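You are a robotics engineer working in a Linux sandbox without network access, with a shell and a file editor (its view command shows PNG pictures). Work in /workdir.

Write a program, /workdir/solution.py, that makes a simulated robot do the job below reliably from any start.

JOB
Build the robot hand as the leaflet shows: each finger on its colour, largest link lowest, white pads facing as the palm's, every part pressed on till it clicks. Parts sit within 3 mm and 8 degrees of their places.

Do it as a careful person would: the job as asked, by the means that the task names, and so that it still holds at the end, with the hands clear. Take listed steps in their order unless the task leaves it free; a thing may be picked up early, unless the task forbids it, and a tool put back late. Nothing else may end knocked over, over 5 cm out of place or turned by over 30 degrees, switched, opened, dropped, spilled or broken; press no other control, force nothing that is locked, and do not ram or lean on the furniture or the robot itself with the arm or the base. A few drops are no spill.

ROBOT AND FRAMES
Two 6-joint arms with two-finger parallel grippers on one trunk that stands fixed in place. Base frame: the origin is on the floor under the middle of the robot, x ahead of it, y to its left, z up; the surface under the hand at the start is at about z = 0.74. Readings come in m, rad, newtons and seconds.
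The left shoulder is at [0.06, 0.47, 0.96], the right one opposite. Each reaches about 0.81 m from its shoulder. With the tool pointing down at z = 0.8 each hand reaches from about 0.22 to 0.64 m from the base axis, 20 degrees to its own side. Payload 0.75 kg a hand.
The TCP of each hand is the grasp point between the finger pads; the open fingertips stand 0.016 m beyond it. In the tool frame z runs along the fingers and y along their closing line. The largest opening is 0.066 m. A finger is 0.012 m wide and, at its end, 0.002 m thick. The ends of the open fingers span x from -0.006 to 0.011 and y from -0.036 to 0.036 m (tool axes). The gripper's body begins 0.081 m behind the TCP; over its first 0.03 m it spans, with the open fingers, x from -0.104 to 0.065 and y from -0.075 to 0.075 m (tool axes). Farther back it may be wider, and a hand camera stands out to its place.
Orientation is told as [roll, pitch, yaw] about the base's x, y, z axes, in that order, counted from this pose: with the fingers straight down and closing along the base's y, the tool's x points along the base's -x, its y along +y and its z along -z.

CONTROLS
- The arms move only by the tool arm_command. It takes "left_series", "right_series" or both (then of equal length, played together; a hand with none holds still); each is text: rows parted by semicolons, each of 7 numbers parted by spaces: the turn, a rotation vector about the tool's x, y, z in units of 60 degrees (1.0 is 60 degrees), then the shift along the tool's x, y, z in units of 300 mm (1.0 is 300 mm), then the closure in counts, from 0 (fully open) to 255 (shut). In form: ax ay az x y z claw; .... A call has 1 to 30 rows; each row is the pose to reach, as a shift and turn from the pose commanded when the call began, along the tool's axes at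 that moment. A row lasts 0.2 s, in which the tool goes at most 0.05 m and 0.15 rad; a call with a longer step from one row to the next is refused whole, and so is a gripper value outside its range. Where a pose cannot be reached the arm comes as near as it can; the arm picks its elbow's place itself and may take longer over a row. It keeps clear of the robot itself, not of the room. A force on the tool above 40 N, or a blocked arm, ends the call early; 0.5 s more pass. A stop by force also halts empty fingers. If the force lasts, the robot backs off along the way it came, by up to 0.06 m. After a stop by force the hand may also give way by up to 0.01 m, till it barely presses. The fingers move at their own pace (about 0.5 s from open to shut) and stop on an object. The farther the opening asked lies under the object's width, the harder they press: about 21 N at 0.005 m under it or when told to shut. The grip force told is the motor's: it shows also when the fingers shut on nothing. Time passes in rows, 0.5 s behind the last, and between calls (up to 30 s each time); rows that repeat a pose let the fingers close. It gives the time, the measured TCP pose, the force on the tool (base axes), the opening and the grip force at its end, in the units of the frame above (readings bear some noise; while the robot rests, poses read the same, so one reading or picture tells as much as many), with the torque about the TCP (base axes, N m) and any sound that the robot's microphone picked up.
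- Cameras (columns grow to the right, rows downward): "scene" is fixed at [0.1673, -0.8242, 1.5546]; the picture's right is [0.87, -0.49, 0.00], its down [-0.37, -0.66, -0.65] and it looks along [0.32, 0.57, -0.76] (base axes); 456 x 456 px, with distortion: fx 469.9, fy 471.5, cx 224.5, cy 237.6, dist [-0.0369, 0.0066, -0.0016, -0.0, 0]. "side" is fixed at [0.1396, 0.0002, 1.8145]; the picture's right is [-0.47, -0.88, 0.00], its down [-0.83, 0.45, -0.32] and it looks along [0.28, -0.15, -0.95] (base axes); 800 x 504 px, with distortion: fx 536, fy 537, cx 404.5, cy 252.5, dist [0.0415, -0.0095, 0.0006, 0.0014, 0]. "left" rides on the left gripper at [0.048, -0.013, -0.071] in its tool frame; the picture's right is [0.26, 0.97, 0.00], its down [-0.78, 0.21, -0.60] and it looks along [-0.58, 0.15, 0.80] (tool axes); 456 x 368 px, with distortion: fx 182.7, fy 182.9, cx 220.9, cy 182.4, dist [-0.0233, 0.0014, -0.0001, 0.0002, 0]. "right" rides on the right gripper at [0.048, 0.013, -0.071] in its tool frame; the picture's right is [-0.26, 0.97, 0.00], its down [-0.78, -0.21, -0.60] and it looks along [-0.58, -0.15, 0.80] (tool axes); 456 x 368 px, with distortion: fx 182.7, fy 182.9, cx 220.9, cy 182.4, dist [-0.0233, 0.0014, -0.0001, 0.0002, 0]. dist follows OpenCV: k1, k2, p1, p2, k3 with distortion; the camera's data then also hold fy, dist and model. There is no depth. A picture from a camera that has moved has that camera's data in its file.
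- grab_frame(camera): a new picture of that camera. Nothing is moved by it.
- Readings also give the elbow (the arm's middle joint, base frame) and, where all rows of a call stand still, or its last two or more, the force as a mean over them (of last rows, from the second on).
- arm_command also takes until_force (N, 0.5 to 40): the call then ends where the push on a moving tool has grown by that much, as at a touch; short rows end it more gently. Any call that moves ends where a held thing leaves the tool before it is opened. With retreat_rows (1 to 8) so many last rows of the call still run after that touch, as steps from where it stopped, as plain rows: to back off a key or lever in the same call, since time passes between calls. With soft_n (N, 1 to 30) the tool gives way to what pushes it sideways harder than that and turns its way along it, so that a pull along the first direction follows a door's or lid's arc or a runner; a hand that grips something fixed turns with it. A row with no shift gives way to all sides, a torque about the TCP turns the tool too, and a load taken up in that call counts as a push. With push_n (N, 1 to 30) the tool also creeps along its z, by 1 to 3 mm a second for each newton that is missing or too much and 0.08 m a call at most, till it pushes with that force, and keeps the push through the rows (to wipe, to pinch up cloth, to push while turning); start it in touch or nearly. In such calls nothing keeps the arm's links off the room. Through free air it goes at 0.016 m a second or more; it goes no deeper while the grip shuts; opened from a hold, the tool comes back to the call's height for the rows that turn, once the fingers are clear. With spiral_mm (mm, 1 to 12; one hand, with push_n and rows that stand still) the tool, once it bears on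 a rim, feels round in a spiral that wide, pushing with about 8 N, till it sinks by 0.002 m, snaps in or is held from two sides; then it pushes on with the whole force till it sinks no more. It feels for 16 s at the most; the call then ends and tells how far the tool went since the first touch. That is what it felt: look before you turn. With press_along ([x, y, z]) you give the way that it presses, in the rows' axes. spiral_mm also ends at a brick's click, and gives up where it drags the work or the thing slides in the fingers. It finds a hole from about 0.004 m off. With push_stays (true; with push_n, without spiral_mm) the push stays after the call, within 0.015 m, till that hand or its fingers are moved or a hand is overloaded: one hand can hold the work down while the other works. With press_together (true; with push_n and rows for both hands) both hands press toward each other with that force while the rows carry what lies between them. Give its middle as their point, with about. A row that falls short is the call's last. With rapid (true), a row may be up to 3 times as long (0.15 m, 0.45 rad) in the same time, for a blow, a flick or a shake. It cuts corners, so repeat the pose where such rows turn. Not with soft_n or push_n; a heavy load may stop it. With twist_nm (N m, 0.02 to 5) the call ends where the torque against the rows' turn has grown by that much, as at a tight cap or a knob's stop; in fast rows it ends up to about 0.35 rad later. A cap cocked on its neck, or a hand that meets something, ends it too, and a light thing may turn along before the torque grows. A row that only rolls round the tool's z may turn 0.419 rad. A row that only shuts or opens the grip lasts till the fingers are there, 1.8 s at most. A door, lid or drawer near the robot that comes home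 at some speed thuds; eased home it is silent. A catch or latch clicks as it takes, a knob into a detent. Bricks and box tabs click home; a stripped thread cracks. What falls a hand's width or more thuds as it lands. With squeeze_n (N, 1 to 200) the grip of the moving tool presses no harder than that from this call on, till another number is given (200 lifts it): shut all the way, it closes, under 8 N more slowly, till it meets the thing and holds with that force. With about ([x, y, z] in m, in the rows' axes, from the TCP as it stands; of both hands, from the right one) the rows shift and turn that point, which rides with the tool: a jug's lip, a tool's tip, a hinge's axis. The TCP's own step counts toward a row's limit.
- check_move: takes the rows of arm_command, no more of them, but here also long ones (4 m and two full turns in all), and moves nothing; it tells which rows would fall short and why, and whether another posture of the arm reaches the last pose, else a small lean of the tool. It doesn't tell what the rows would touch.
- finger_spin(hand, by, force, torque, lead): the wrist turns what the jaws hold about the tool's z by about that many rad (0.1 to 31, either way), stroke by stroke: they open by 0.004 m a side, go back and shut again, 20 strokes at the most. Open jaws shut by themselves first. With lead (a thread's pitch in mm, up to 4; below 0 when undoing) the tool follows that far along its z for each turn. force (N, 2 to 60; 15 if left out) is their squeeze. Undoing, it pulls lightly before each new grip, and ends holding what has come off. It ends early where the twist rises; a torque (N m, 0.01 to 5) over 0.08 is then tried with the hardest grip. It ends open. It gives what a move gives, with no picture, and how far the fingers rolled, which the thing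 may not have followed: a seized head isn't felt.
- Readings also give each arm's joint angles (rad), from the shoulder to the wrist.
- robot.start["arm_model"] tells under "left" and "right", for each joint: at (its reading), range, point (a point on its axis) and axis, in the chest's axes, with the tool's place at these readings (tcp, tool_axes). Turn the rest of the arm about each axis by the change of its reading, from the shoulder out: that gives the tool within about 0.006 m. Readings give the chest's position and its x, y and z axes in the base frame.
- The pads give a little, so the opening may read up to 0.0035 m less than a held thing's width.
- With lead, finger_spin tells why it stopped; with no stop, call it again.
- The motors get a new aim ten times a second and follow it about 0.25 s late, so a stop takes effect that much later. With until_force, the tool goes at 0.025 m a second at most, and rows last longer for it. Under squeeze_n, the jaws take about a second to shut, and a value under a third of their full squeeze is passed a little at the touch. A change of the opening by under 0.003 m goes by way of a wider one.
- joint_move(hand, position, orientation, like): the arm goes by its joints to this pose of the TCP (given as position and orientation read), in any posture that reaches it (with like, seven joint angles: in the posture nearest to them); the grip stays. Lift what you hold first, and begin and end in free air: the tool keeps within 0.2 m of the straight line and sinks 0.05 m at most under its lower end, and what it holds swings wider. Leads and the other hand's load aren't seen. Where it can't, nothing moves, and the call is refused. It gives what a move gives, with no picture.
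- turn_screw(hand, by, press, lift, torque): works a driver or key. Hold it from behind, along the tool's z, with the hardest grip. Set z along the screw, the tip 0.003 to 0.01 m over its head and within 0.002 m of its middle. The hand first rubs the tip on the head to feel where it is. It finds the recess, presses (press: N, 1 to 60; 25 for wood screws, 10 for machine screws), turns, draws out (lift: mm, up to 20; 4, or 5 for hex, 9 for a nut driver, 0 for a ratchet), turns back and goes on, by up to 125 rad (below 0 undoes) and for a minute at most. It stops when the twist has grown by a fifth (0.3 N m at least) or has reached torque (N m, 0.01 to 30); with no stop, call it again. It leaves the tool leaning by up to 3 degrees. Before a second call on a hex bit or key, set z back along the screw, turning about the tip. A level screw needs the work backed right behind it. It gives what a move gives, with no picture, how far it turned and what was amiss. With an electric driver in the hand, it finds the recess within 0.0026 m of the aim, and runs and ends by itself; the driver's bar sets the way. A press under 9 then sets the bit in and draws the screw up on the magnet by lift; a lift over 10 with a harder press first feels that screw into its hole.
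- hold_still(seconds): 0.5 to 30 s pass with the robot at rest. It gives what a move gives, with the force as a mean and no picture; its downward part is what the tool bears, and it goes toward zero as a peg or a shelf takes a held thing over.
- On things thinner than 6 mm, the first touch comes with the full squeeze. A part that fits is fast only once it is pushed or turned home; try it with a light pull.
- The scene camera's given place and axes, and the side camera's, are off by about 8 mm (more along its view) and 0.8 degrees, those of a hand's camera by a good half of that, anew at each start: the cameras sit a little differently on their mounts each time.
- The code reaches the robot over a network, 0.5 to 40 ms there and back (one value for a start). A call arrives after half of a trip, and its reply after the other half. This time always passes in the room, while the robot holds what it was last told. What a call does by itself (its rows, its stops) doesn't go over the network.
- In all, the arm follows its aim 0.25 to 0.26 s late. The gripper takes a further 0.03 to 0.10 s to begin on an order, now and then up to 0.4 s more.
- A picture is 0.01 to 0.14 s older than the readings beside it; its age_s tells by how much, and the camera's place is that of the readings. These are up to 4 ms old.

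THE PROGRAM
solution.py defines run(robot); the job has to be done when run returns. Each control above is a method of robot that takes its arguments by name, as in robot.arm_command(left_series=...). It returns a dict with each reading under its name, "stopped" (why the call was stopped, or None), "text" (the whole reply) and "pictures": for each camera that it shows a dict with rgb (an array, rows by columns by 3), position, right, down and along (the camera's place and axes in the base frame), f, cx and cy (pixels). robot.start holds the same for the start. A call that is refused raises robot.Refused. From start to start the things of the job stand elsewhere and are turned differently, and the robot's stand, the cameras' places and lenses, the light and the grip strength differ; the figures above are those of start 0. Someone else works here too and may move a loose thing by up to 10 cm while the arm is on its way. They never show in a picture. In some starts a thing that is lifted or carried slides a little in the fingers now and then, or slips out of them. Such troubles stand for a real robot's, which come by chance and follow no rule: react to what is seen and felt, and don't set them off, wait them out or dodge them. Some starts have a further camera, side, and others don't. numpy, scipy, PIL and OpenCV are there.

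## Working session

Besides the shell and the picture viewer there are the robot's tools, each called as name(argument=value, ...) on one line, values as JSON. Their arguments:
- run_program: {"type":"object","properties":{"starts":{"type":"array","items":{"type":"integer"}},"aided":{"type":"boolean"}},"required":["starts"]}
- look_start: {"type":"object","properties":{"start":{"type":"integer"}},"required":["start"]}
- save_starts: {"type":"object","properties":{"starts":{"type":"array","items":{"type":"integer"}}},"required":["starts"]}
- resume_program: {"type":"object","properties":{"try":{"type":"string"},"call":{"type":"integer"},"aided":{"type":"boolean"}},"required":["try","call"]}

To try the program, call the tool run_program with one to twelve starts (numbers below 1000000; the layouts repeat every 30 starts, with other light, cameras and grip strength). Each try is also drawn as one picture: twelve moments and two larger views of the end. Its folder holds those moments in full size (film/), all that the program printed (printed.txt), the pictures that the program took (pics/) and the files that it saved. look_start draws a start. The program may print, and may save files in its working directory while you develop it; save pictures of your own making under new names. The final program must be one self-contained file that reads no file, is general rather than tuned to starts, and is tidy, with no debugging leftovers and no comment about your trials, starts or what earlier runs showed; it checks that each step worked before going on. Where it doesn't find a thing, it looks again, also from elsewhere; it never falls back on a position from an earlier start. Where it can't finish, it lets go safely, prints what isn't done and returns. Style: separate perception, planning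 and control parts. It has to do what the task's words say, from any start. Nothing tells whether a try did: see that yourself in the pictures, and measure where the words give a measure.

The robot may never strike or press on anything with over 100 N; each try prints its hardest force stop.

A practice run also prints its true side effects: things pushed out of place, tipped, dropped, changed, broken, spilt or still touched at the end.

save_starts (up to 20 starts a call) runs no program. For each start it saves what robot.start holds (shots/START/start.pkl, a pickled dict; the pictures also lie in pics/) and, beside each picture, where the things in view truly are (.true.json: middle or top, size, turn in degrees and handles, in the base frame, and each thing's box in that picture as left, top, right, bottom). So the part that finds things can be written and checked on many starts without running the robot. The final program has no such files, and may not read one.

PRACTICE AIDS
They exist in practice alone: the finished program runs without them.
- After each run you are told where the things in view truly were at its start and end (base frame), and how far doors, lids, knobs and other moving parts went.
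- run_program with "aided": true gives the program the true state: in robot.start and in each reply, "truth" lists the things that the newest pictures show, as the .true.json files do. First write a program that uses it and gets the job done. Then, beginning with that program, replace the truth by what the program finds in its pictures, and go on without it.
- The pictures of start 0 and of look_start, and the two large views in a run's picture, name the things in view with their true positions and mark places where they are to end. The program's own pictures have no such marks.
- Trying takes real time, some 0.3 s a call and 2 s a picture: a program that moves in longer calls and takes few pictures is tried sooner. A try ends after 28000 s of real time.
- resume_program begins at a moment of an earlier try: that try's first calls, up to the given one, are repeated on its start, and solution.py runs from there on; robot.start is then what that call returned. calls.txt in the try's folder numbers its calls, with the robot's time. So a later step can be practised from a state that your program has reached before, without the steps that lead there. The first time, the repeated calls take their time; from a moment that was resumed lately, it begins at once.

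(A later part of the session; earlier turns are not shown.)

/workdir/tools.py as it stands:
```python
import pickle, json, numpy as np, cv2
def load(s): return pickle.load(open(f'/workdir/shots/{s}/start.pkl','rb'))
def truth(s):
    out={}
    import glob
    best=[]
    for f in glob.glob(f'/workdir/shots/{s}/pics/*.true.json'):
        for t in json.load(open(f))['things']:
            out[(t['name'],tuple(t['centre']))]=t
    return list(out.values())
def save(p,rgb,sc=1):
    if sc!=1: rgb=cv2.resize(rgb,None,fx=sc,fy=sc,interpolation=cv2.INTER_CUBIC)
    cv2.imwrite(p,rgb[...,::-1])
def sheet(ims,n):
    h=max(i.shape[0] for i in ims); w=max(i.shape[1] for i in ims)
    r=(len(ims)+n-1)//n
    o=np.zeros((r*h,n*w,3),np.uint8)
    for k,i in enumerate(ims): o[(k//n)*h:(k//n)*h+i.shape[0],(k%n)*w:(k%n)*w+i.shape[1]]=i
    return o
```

View /workdir/v/a.png

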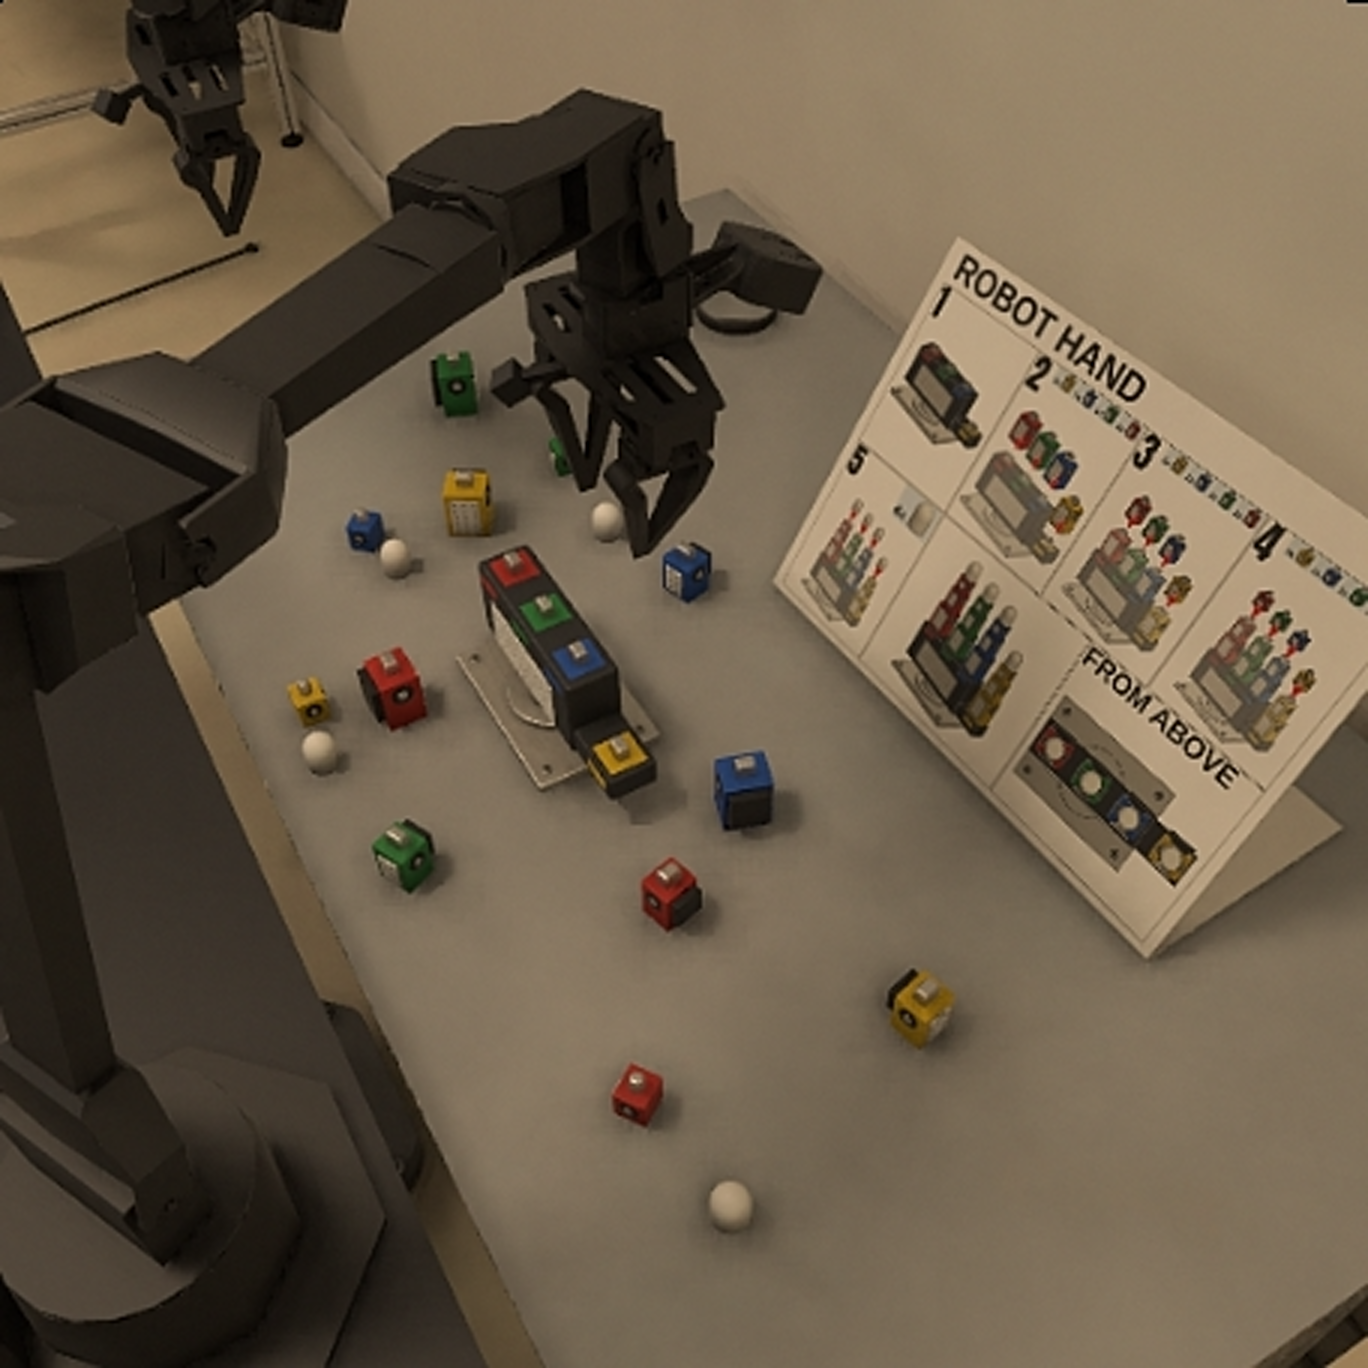

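View /workdir/v/b.png

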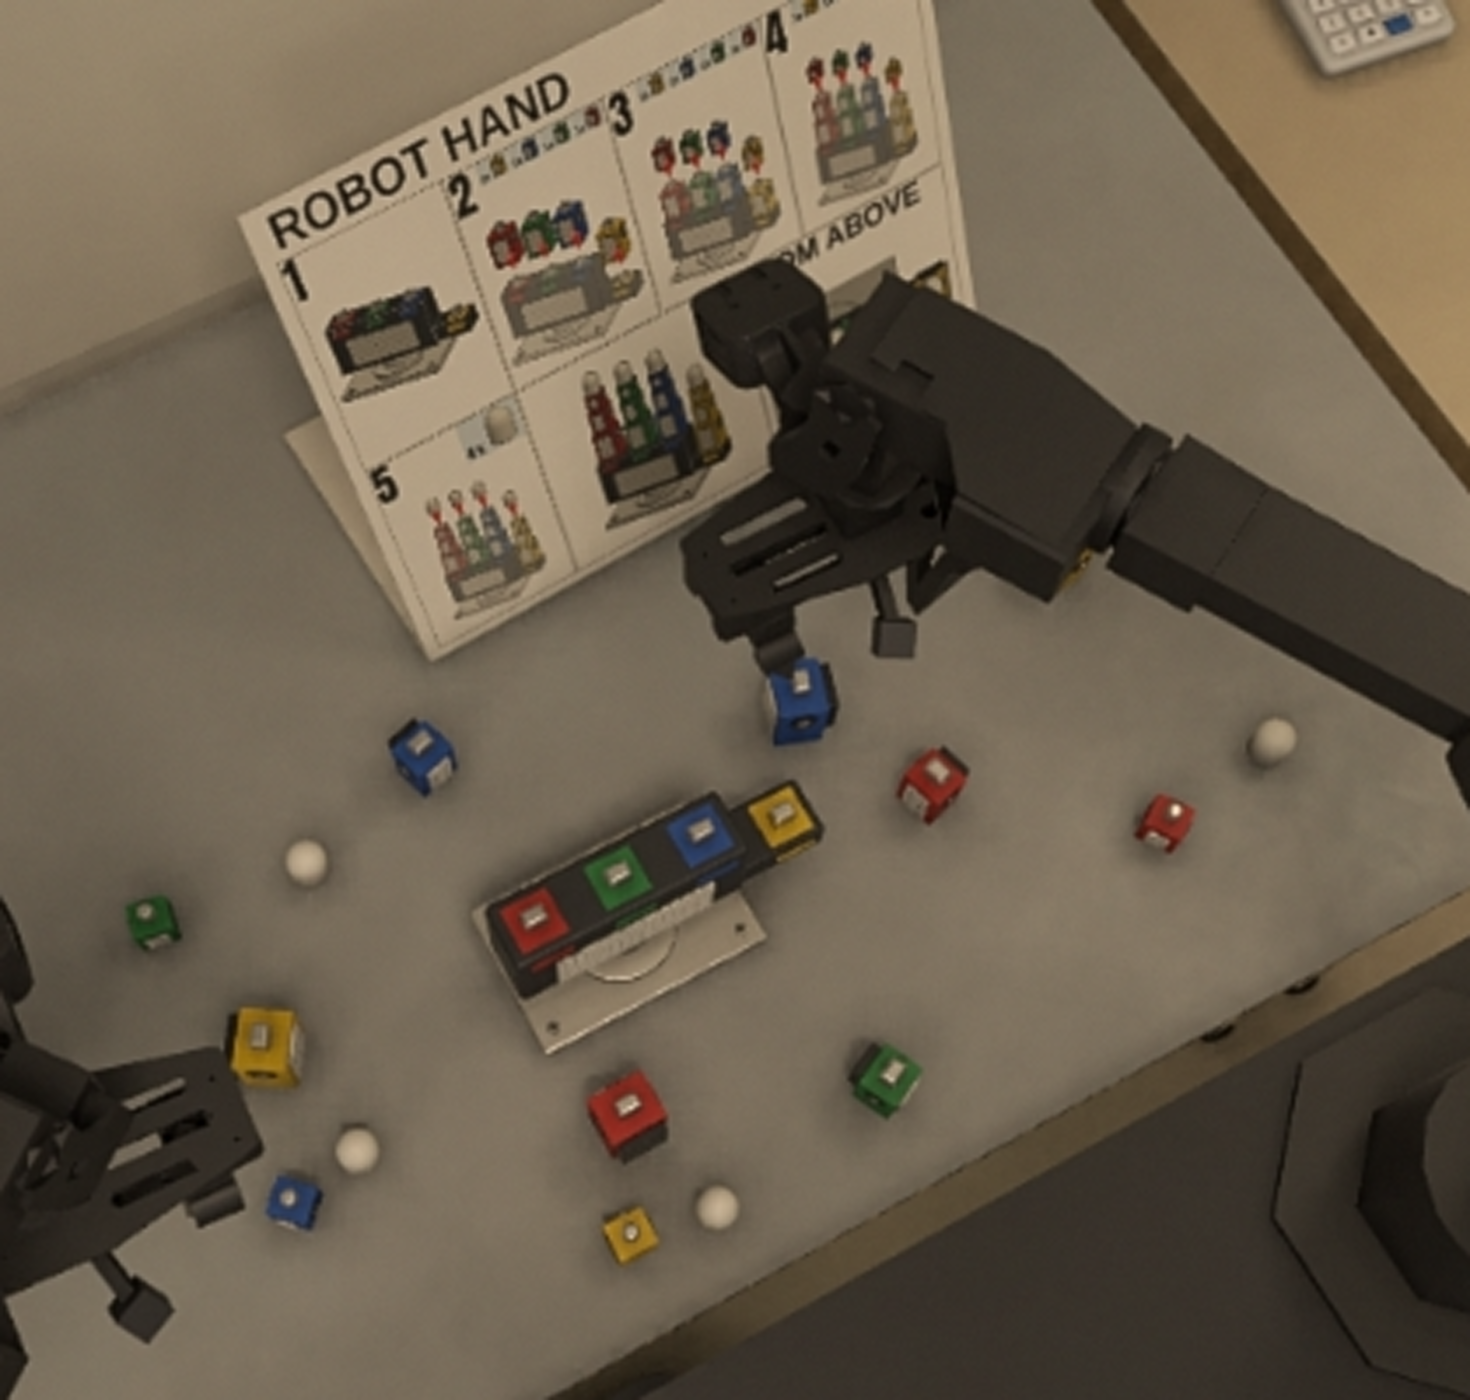

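View /workdir/v/c.png

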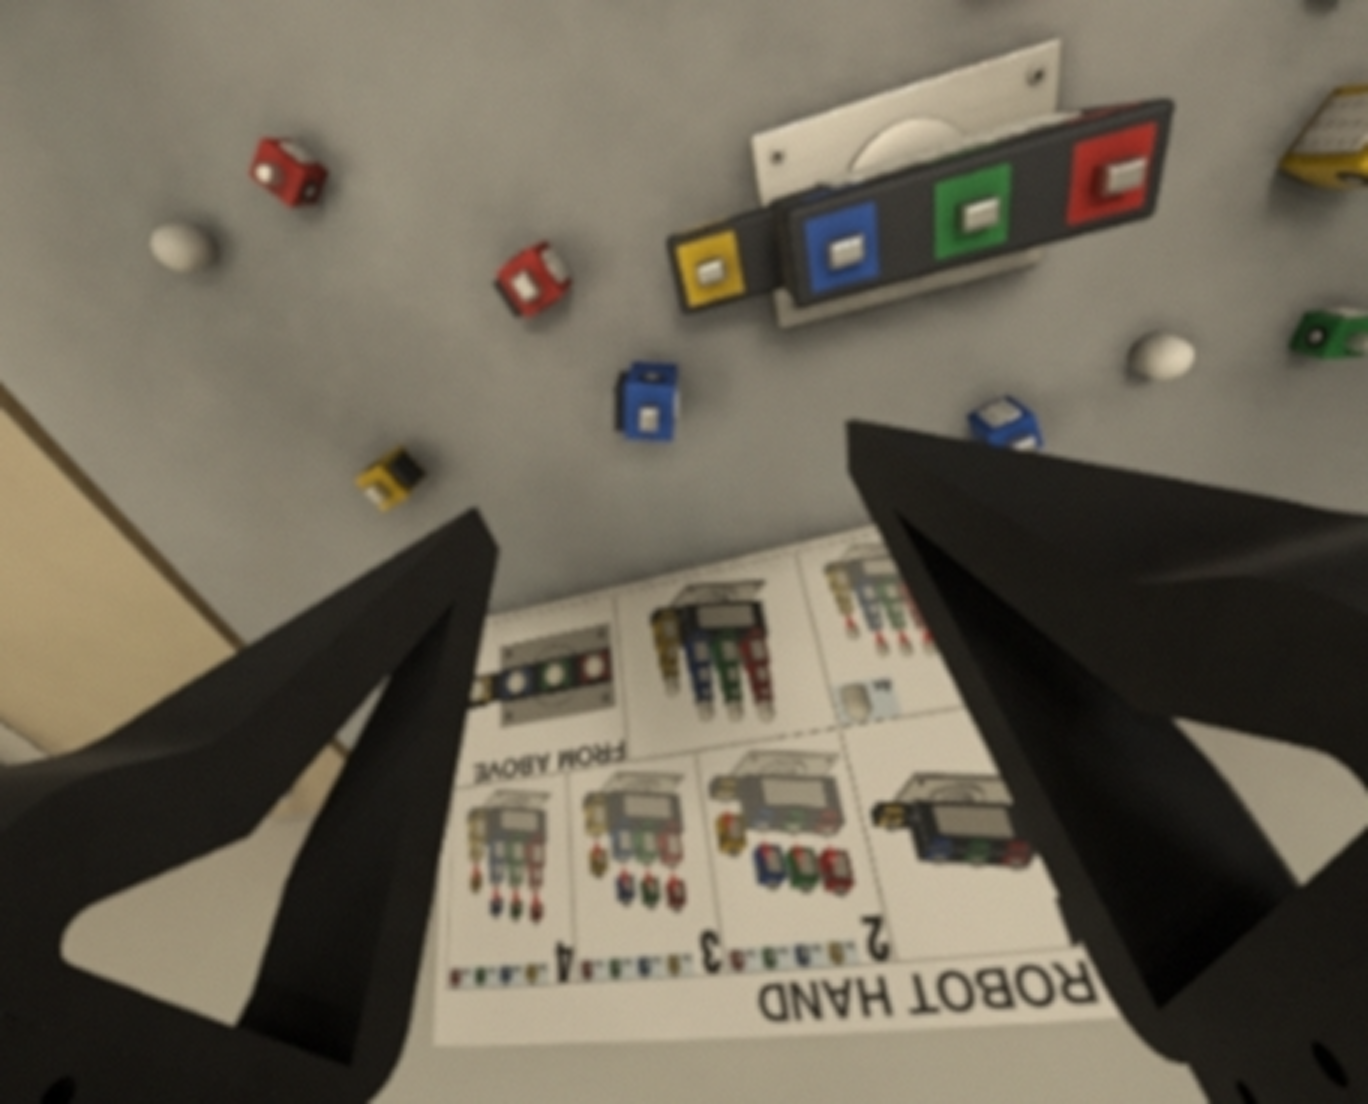

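```bash
cd /workdir; python3 -c "
from tools import *
ims=[load(i)['pictures']['side']['rgb'] for i in range(30)]
print(set(i.shape for i in ims), set(load(i)['pictures']['scene']['rgb'].shape for i in range(30)))
save('v/a.png',sheet(ims[1:7],2))
save('v/b.png',sheet(ims[7:19],3),0.75)
save('v/c.png',sheet([load(i)['pictures']['scene']['rgb'] for i in range(1,13)],4))
A=[]
for i in range(30):
    T=truth(i); c=np.array([t['centre'] for t in T]); A.append(c)
    d=np.linalg.norm(c[:,None,:2]-c[None,:,:2],axis=2)+np.eye(16)
    print(i,c.min(0)[:2],c.max(0)[:2],d.min().round(3),set(tuple(t['size']) for t in T), load(i)['pictures']['side']['position'], load(i)['pictures']['side']['f'])
"
```

```text
{(504, 800, 3)} {(456, 456, 3)}
0 [ 0.25  -0.565] [0.573 0.212] 0.046 {(0.024, 0.024, 0.036), (0.024, 0.024, 0.03), (0.028, 0.034, 0.047), (0.035, 0.039, 0.057)} [1.3960e-01 2.0000e-04 1.8145e+00] 536.0
1 [ 0.295 -0.436] [0.623 0.329] 0.052 {(0.024, 0.024, 0.036), (0.024, 0.024, 0.03), (0.028, 0.034, 0.047), (0.035, 0.039, 0.057)} [0.5804 0.2243 1.8521] 571.8
2 [ 0.306 -0.467] [0.591 0.396] 0.058 {(0.024, 0.024, 0.036), (0.024, 0.024, 0.03), (0.028, 0.034, 0.047), (0.035, 0.039, 0.057)} [0.6489 0.2221 1.8259] 663.6
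3 [ 0.309 -0.397] [0.626 0.462] 0.057 {(0.024, 0.024, 0.036), (0.024, 0.024, 0.03), (0.028, 0.034, 0.047), (0.035, 0.039, 0.057)} [ 0.7006 -0.0243  1.8305] 536.8
4 [ 0.265 -0.472] [0.552 0.243] 0.063 {(0.024, 0.024, 0.036), (0.024, 0.024, 0.03), (0.028, 0.034, 0.047), (0.035, 0.039, 0.057)} [0.549  0.2124 2.1222] 668.9
5 [ 0.268 -0.529] [0.599 0.314] 0.061 {(0.024, 0.024, 0.036), (0.024, 0.024, 0.03), (0.028, 0.034, 0.047), (0.035, 0.039, 0.057)} [ 0.0897 -0.104   1.9309] 576.6
6 [ 0.25  -0.382] [0.614 0.427] 0.056 {(0.024, 0.024, 0.036), (0.024, 0.024, 0.03), (0.028, 0.034, 0.047), (0.035, 0.039, 0.057)} [0.5439 0.2226 2.2413] 668.9
7 [ 0.304 -0.412] [0.616 0.222] 0.07 {(0.024, 0.024, 0.036), (0.024, 0.024, 0.03), (0.028, 0.034, 0.047), (0.035, 0.039, 0.057)} [ 0.2939 -0.2317  1.8824] 611.9
8 [ 0.244 -0.394] [0.541 0.323] 0.049 {(0.024, 0.024, 0.036), (0.024, 0.024, 0.03), (0.028, 0.034, 0.047), (0.035, 0.039, 0.057)} [0.0836 0.1284 1.8403] 539.1
9 [ 0.308 -0.46 ] [0.651 0.235] 0.061 {(0.024, 0.024, 0.036), (0.024, 0.024, 0.03), (0.028, 0.034, 0.047), (0.035, 0.039, 0.057)} [7.1680e-01 1.2000e-03 2.2466e+00] 609.0
10 [ 0.209 -0.638] [0.51 0.22] 0.068 {(0.024, 0.024, 0.036), (0.024, 0.024, 0.03), (0.028, 0.034, 0.047), (0.035, 0.039, 0.057)} [ 0.5415 -0.0309  2.1995] 668.9
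11 [ 0.266 -0.579] [0.547 0.169] 0.059 {(0.024, 0.024, 0.036), (0.024, 0.024, 0.03), (0.028, 0.034, 0.047), (0.035, 0.039, 0.057)} [ 0.7052 -0.2263  2.1606] 668.9
12 [ 0.226 -0.389] [0.566 0.399] 0.058 {(0.024, 0.024, 0.036), (0.024, 0.024, 0.03), (0.028, 0.034, 0.047), (0.035, 0.039, 0.057)} [-0.0567 -0.0908  1.8647] 619.8
13 [ 0.298 -0.586] [0.618 0.314] 0.061 {(0.024, 0.024, 0.036), (0.024, 0.024, 0.03), (0.028, 0.034, 0.047), (0.035, 0.039, 0.057)} [ 0.1924 -0.1833  1.8982] 604.0
14 [ 0.304 -0.531] [0.582 0.268] 0.052 {(0.024, 0.024, 0.036), (0.024, 0.024, 0.03), (0.028, 0.034, 0.047), (0.035, 0.039, 0.057)} [-0.0033 -0.142   1.8228] 615.4
15 [ 0.239 -0.363] [0.645 0.381] 0.051 {(0.024, 0.024, 0.036), (0.024, 0.024, 0.03), (0.028, 0.034, 0.047), (0.035, 0.039, 0.057)} [ 0.2183 -0.2316  1.8095] 514.8
16 [ 0.245 -0.568] [0.538 0.219] 0.069 {(0.024, 0.024, 0.036), (0.024, 0.024, 0.03), (0.028, 0.034, 0.047), (0.035, 0.039, 0.057)} [ 0.0544 -0.0548  1.8262] 496.5
17 [ 0.238 -0.591] [0.571 0.243] 0.064 {(0.024, 0.024, 0.036), (0.024, 0.024, 0.03), (0.028, 0.034, 0.047), (0.035, 0.039, 0.057)} [ 0.6381 -0.1422  1.8119] 668.9
18 [ 0.238 -0.25 ] [0.67  0.447] 0.068 {(0.024, 0.024, 0.036), (0.024, 0.024, 0.03), (0.028, 0.034, 0.047), (0.035, 0.039, 0.057)} [0.037  0.0746 1.768 ] 597.6
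19 [ 0.252 -0.586] [0.54 0.23] 0.059 {(0.024, 0.024, 0.036), (0.024, 0.024, 0.03), (0.028, 0.034, 0.047), (0.035, 0.039, 0.057)} [ 0.0435 -0.0139  2.2293] 645.1
20 [ 0.255 -0.289] [0.589 0.486] 0.072 {(0.024, 0.024, 0.036), (0.024, 0.024, 0.03), (0.028, 0.034, 0.047), (0.035, 0.039, 0.057)} [0.0138 0.075  1.8467] 572.2
21 [ 0.314 -0.468] [0.632 0.22 ] 0.062 {(0.024, 0.024, 0.036), (0.024, 0.024, 0.03), (0.028, 0.034, 0.047), (0.035, 0.039, 0.057)} [ 0.5742 -0.1056  1.807 ] 601.5
22 [ 0.247 -0.537] [0.569 0.323] 0.056 {(0.024, 0.024, 0.036), (0.024, 0.024, 0.03), (0.028, 0.034, 0.047), (0.035, 0.039, 0.057)} [-0.0542 -0.1606  2.1665] 668.9
23 [ 0.248 -0.432] [0.511 0.418] 0.071 {(0.024, 0.024, 0.036), (0.024, 0.024, 0.03), (0.028, 0.034, 0.047), (0.035, 0.039, 0.057)} [-0.1129 -0.1841  2.1642] 668.9
24 [ 0.278 -0.252] [0.554 0.566] 0.047 {(0.024, 0.024, 0.036), (0.024, 0.024, 0.03), (0.028, 0.034, 0.047), (0.035, 0.039, 0.057)} [0.5483 0.129  1.831 ] 578.8
25 [ 0.303 -0.451] [0.661 0.427] 0.061 {(0.024, 0.024, 0.036), (0.024, 0.024, 0.03), (0.028, 0.034, 0.047), (0.035, 0.039, 0.057)} [ 0.2084 -0.2829  1.8355] 588.3
26 [ 0.21  -0.558] [0.625 0.196] 0.065 {(0.024, 0.024, 0.036), (0.024, 0.024, 0.03), (0.028, 0.034, 0.047), (0.035, 0.039, 0.057)} [0.0262 0.004  1.8058] 548.3
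27 [ 0.218 -0.313] [0.54  0.322] 0.051 {(0.024, 0.024, 0.036), (0.024, 0.024, 0.03), (0.028, 0.034, 0.047), (0.035, 0.039, 0.057)} [ 0.1807 -0.1353  1.8283] 566.2
28 [ 0.212 -0.689] [0.499 0.15 ] 0.075 {(0.024, 0.024, 0.036), (0.024, 0.024, 0.03), (0.028, 0.034, 0.047), (0.035, 0.039, 0.057)} [ 0.1047 -0.4539  1.8224] 535.0
29 [ 0.258 -0.468] [0.608 0.341] 0.066 {(0.024, 0.024, 0.036), (0.024, 0.024, 0.03), (0.028, 0.034, 0.047), (0.035, 0.039, 0.057)} [ 0.104  -0.1237  1.8817] 554.9
```

View /workdir/v/a.png

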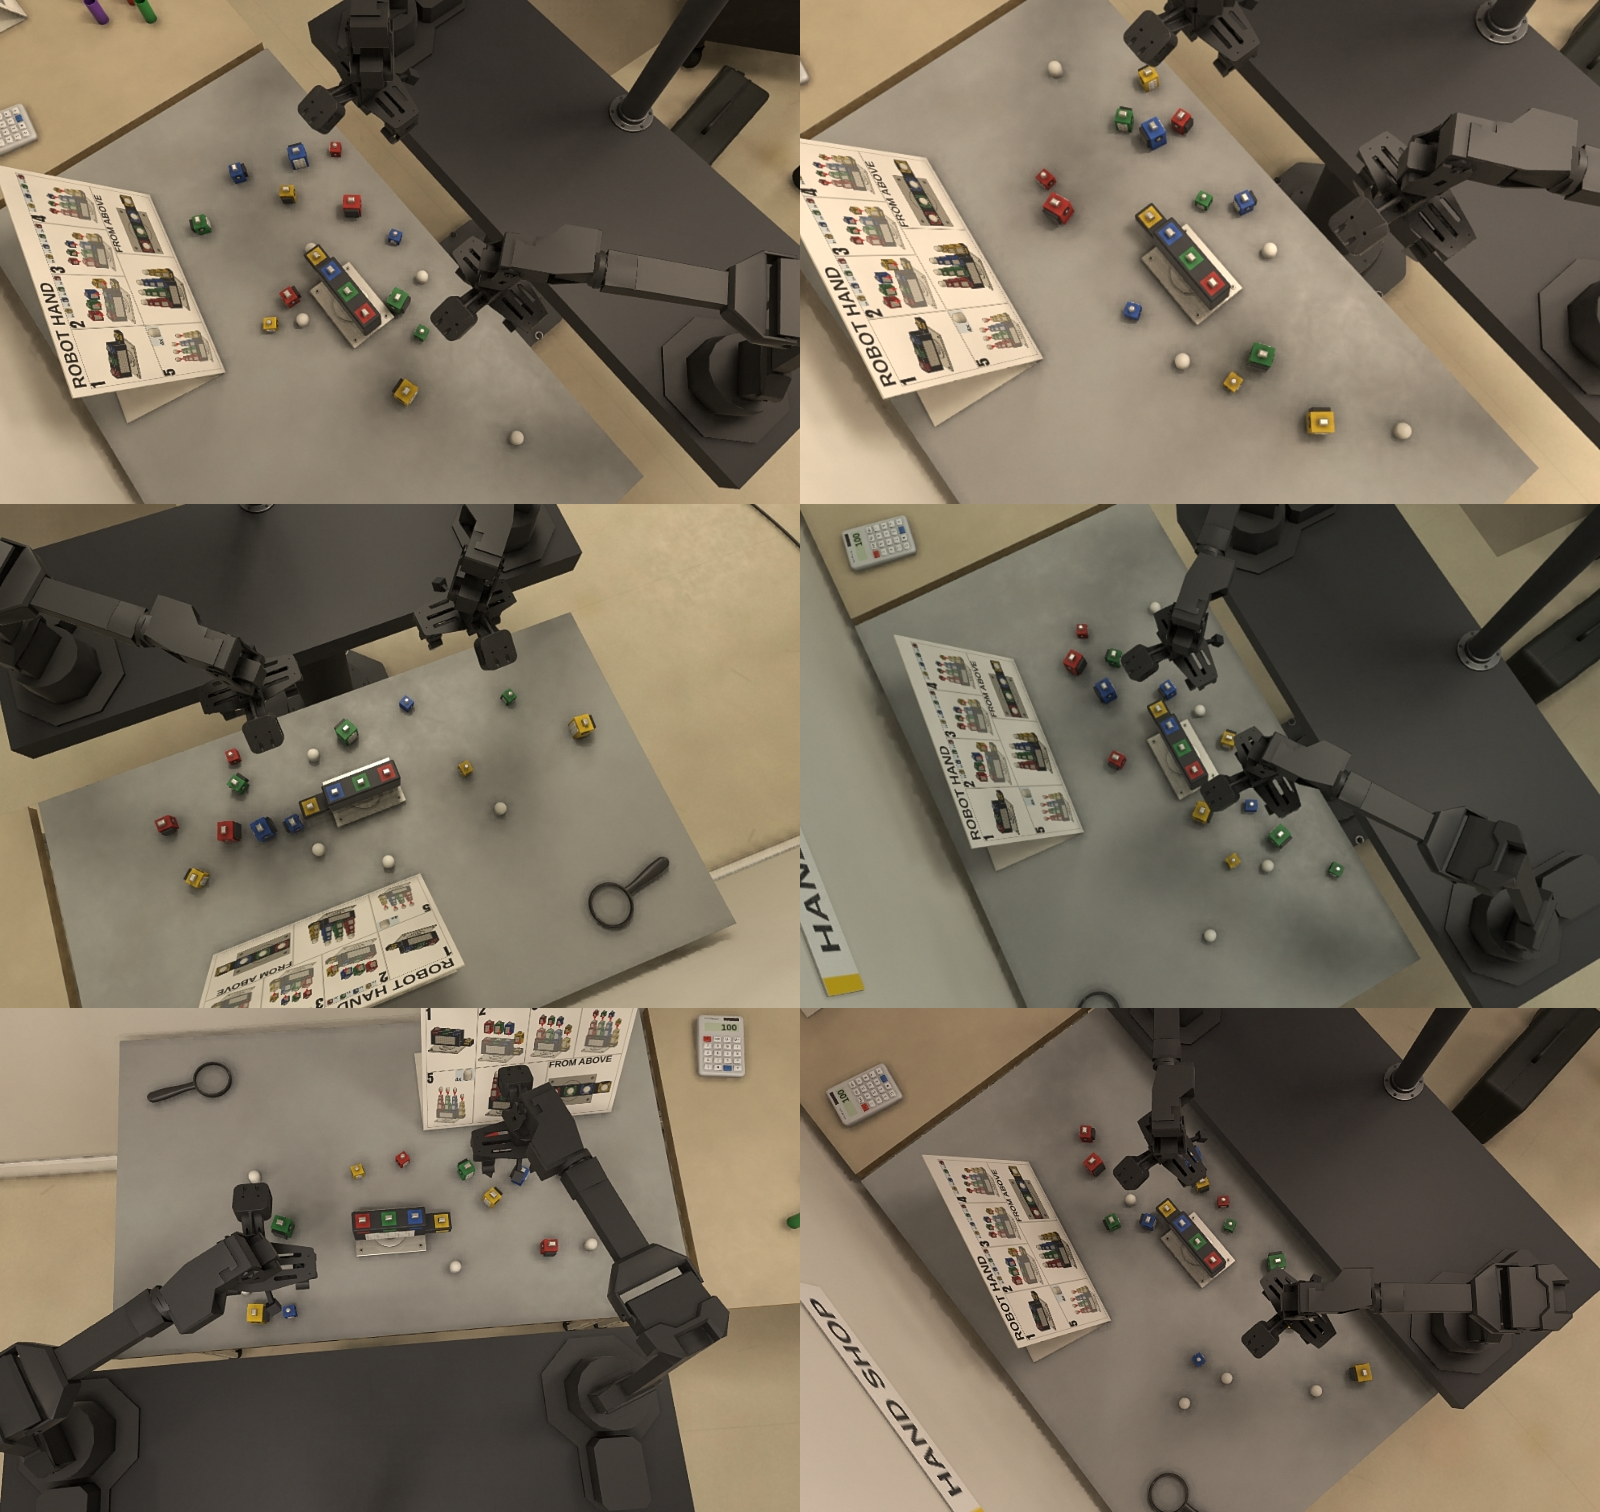

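View /workdir/v/b.png

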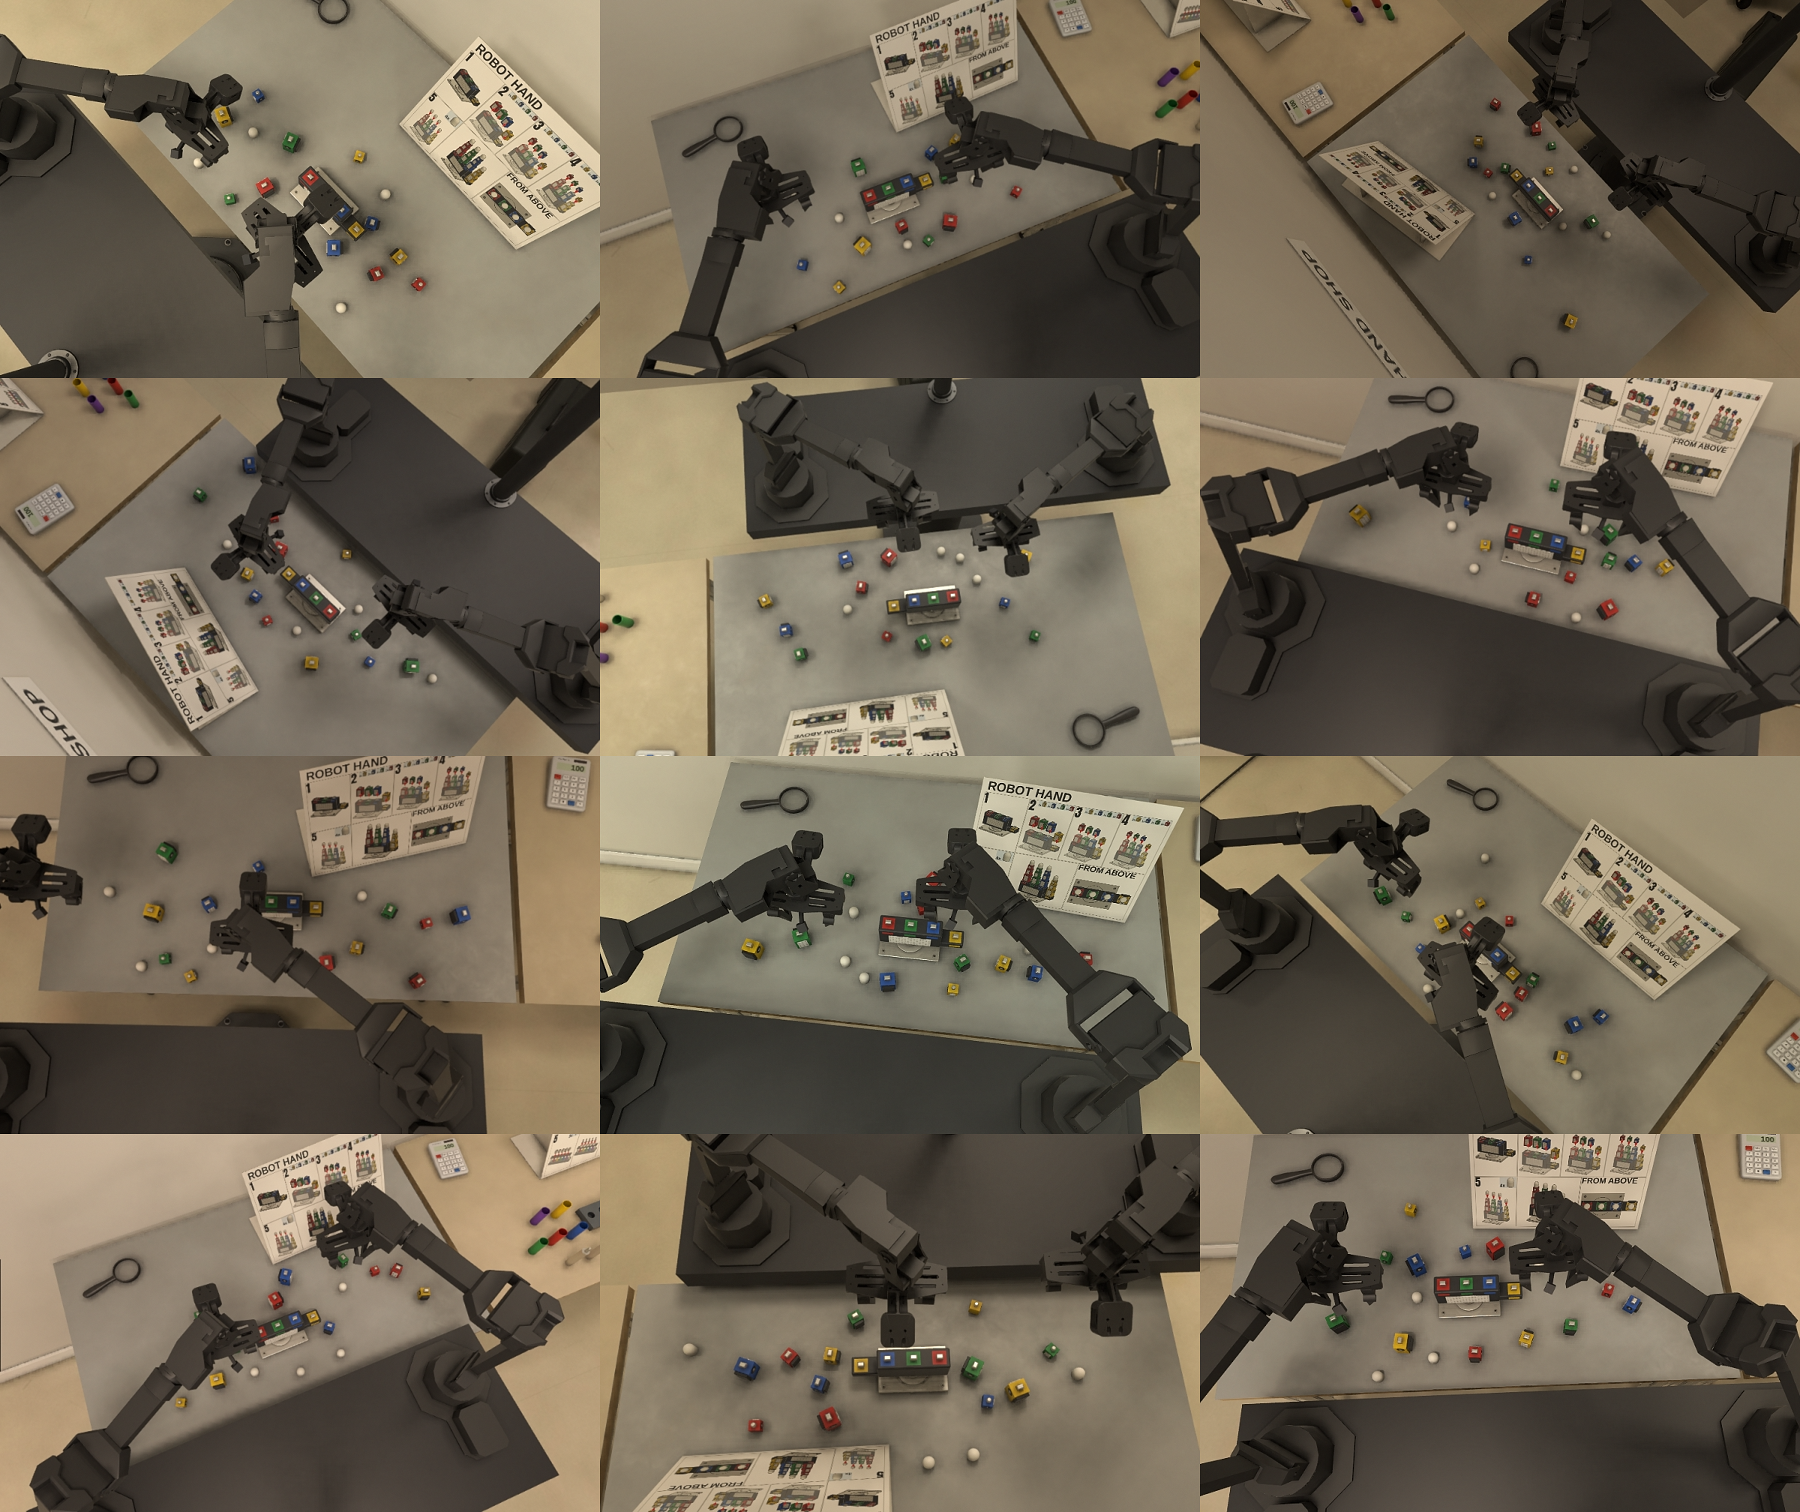

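View /workdir/v/c.png

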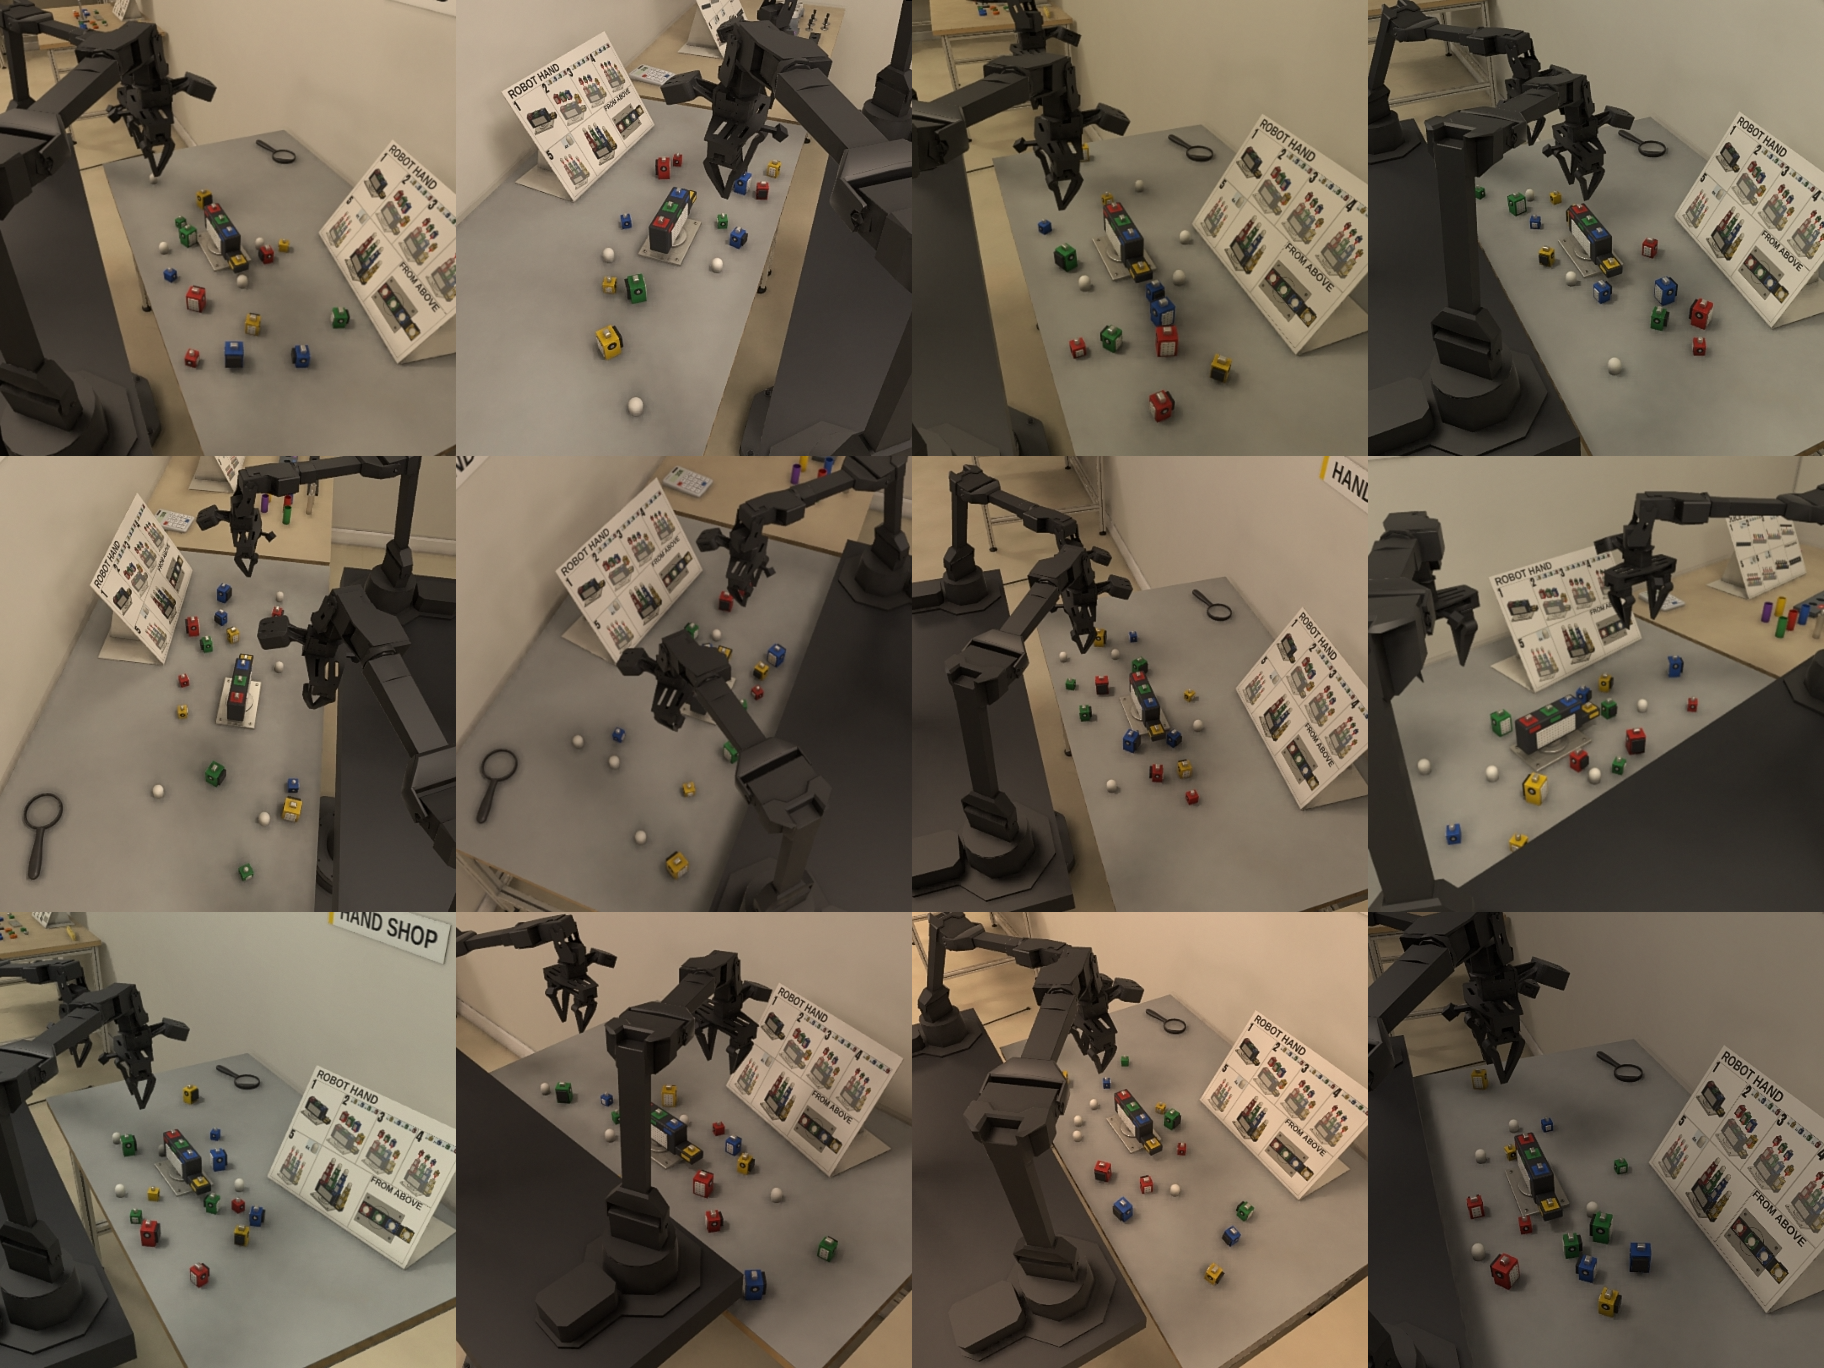

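```bash
cd /workdir; cat > solution.py <<'E'
import numpy as np, time, pickle
from scipy.spatial.transform import Rotation as Rot
R0=np.diag([-1.,1,-1])
def pose(r,h): return np.array(r[h+'_position']), Rot.from_euler('xyz',r[h+'_orientation']).as_matrix()@R0
def ori(yaw,pitch=0,roll=0): return Rot.from_euler('xyz',[roll,pitch,yaw]).as_matrix()@R0
def rows(p,R,p1,R1,claw,hold=1):
    d=R.T@(p1-p); w=Rot.from_matrix(R.T@R1).as_rotvec()
    n=max(1,int(np.ceil(max(np.linalg.norm(d)/0.04,np.linalg.norm(w)/0.14))))
    o=[]
    for k in list(range(1,n+1))+[n]*hold:
        o.append(' '.join('%.5f'%x for x in [*(w*k/n/np.radians(60)),*(d*k/n/0.3)])+' %d'%claw)
    return ';'.join(o)
def run(robot):
    r=robot.start
    print([a for a in dir(robot) if not a.startswith('_')])
    print(r.get('truth'))
    cmd={h:pose(r,h) for h in('left','right')}
    log=[]
    def go(h,p,R,claw=0,**k):
        t=time.time()
        r=robot.arm_command(**{h+'_series':rows(*cmd[h],np.array(p),R,claw)},**k)
        cmd[h]=(np.array(p),R)
        print('GO',h,p,'%.1fs'%(time.time()-t),list(r['pictures']),r['time_s'],np.round(1000*(pose(r,h)[0]-p),1),np.round(np.degrees(Rot.from_matrix(pose(r,h)[1]@R.T).as_rotvec()),2),r[h+'_ft_force'],r[h+'_finger_gap'])
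        log.append(r)
        return r
    def pic(c):
        t=time.time(); r=robot.grab_frame(camera=c); print('PIC',c,'%.1fs'%(time.time()-t),list(r['pictures'])); log.append(r); return r
    r=go('left',[0.3,0.4,1.0],ori(0)); print(r['text']); print(list(r))
    r=go('right',[0.42,-0.16,0.95],ori(0))
    r=pic('right'); print(r['text']); print(list(r))
    go('right',[0.42,-0.16,0.90],ori(0)); pic('right')
    go('right',[0.42,-0.16,0.90],ori(0),claw=128); pic('right')
    go('right',[0.42,-0.16,0.90],ori(0),claw=255); pic('right')
    go('right',[0.44,-0.16,0.90],ori(0,-0.5)); pic('right')
    go('right',[0.42,-0.16,0.95],ori(0))
    go('right',[0.492,-0.323,0.90],ori(0))
    go('right',[0.492,-0.323,0.83],ori(0)); pic('right')
    go('right',[0.492,-0.323,0.83],ori(-0.31)); pic('right')
    go('right',[0.492,-0.323,0.83],ori(1.26)); pic('right'); pic('scene');pic('side')
    for i in range(6): go('right',[0.492+0.001*i,-0.323,0.83],ori(1.26))
    for i in range(6): go('right',[0.497,-0.323+0.001*i,0.83],ori(1.26))
    for i in range(6): go('right',[0.497,-0.318,0.83+0.001*i],ori(1.26))
    r=robot.hold_still(seconds=1); print(r['text'])
    r=robot.check_move(right_series='0 0 0 -1.5 0 0 0'); print(r)
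    pickle.dump(log,open('log.pkl','wb'))
E
```

```text
(no output)
```

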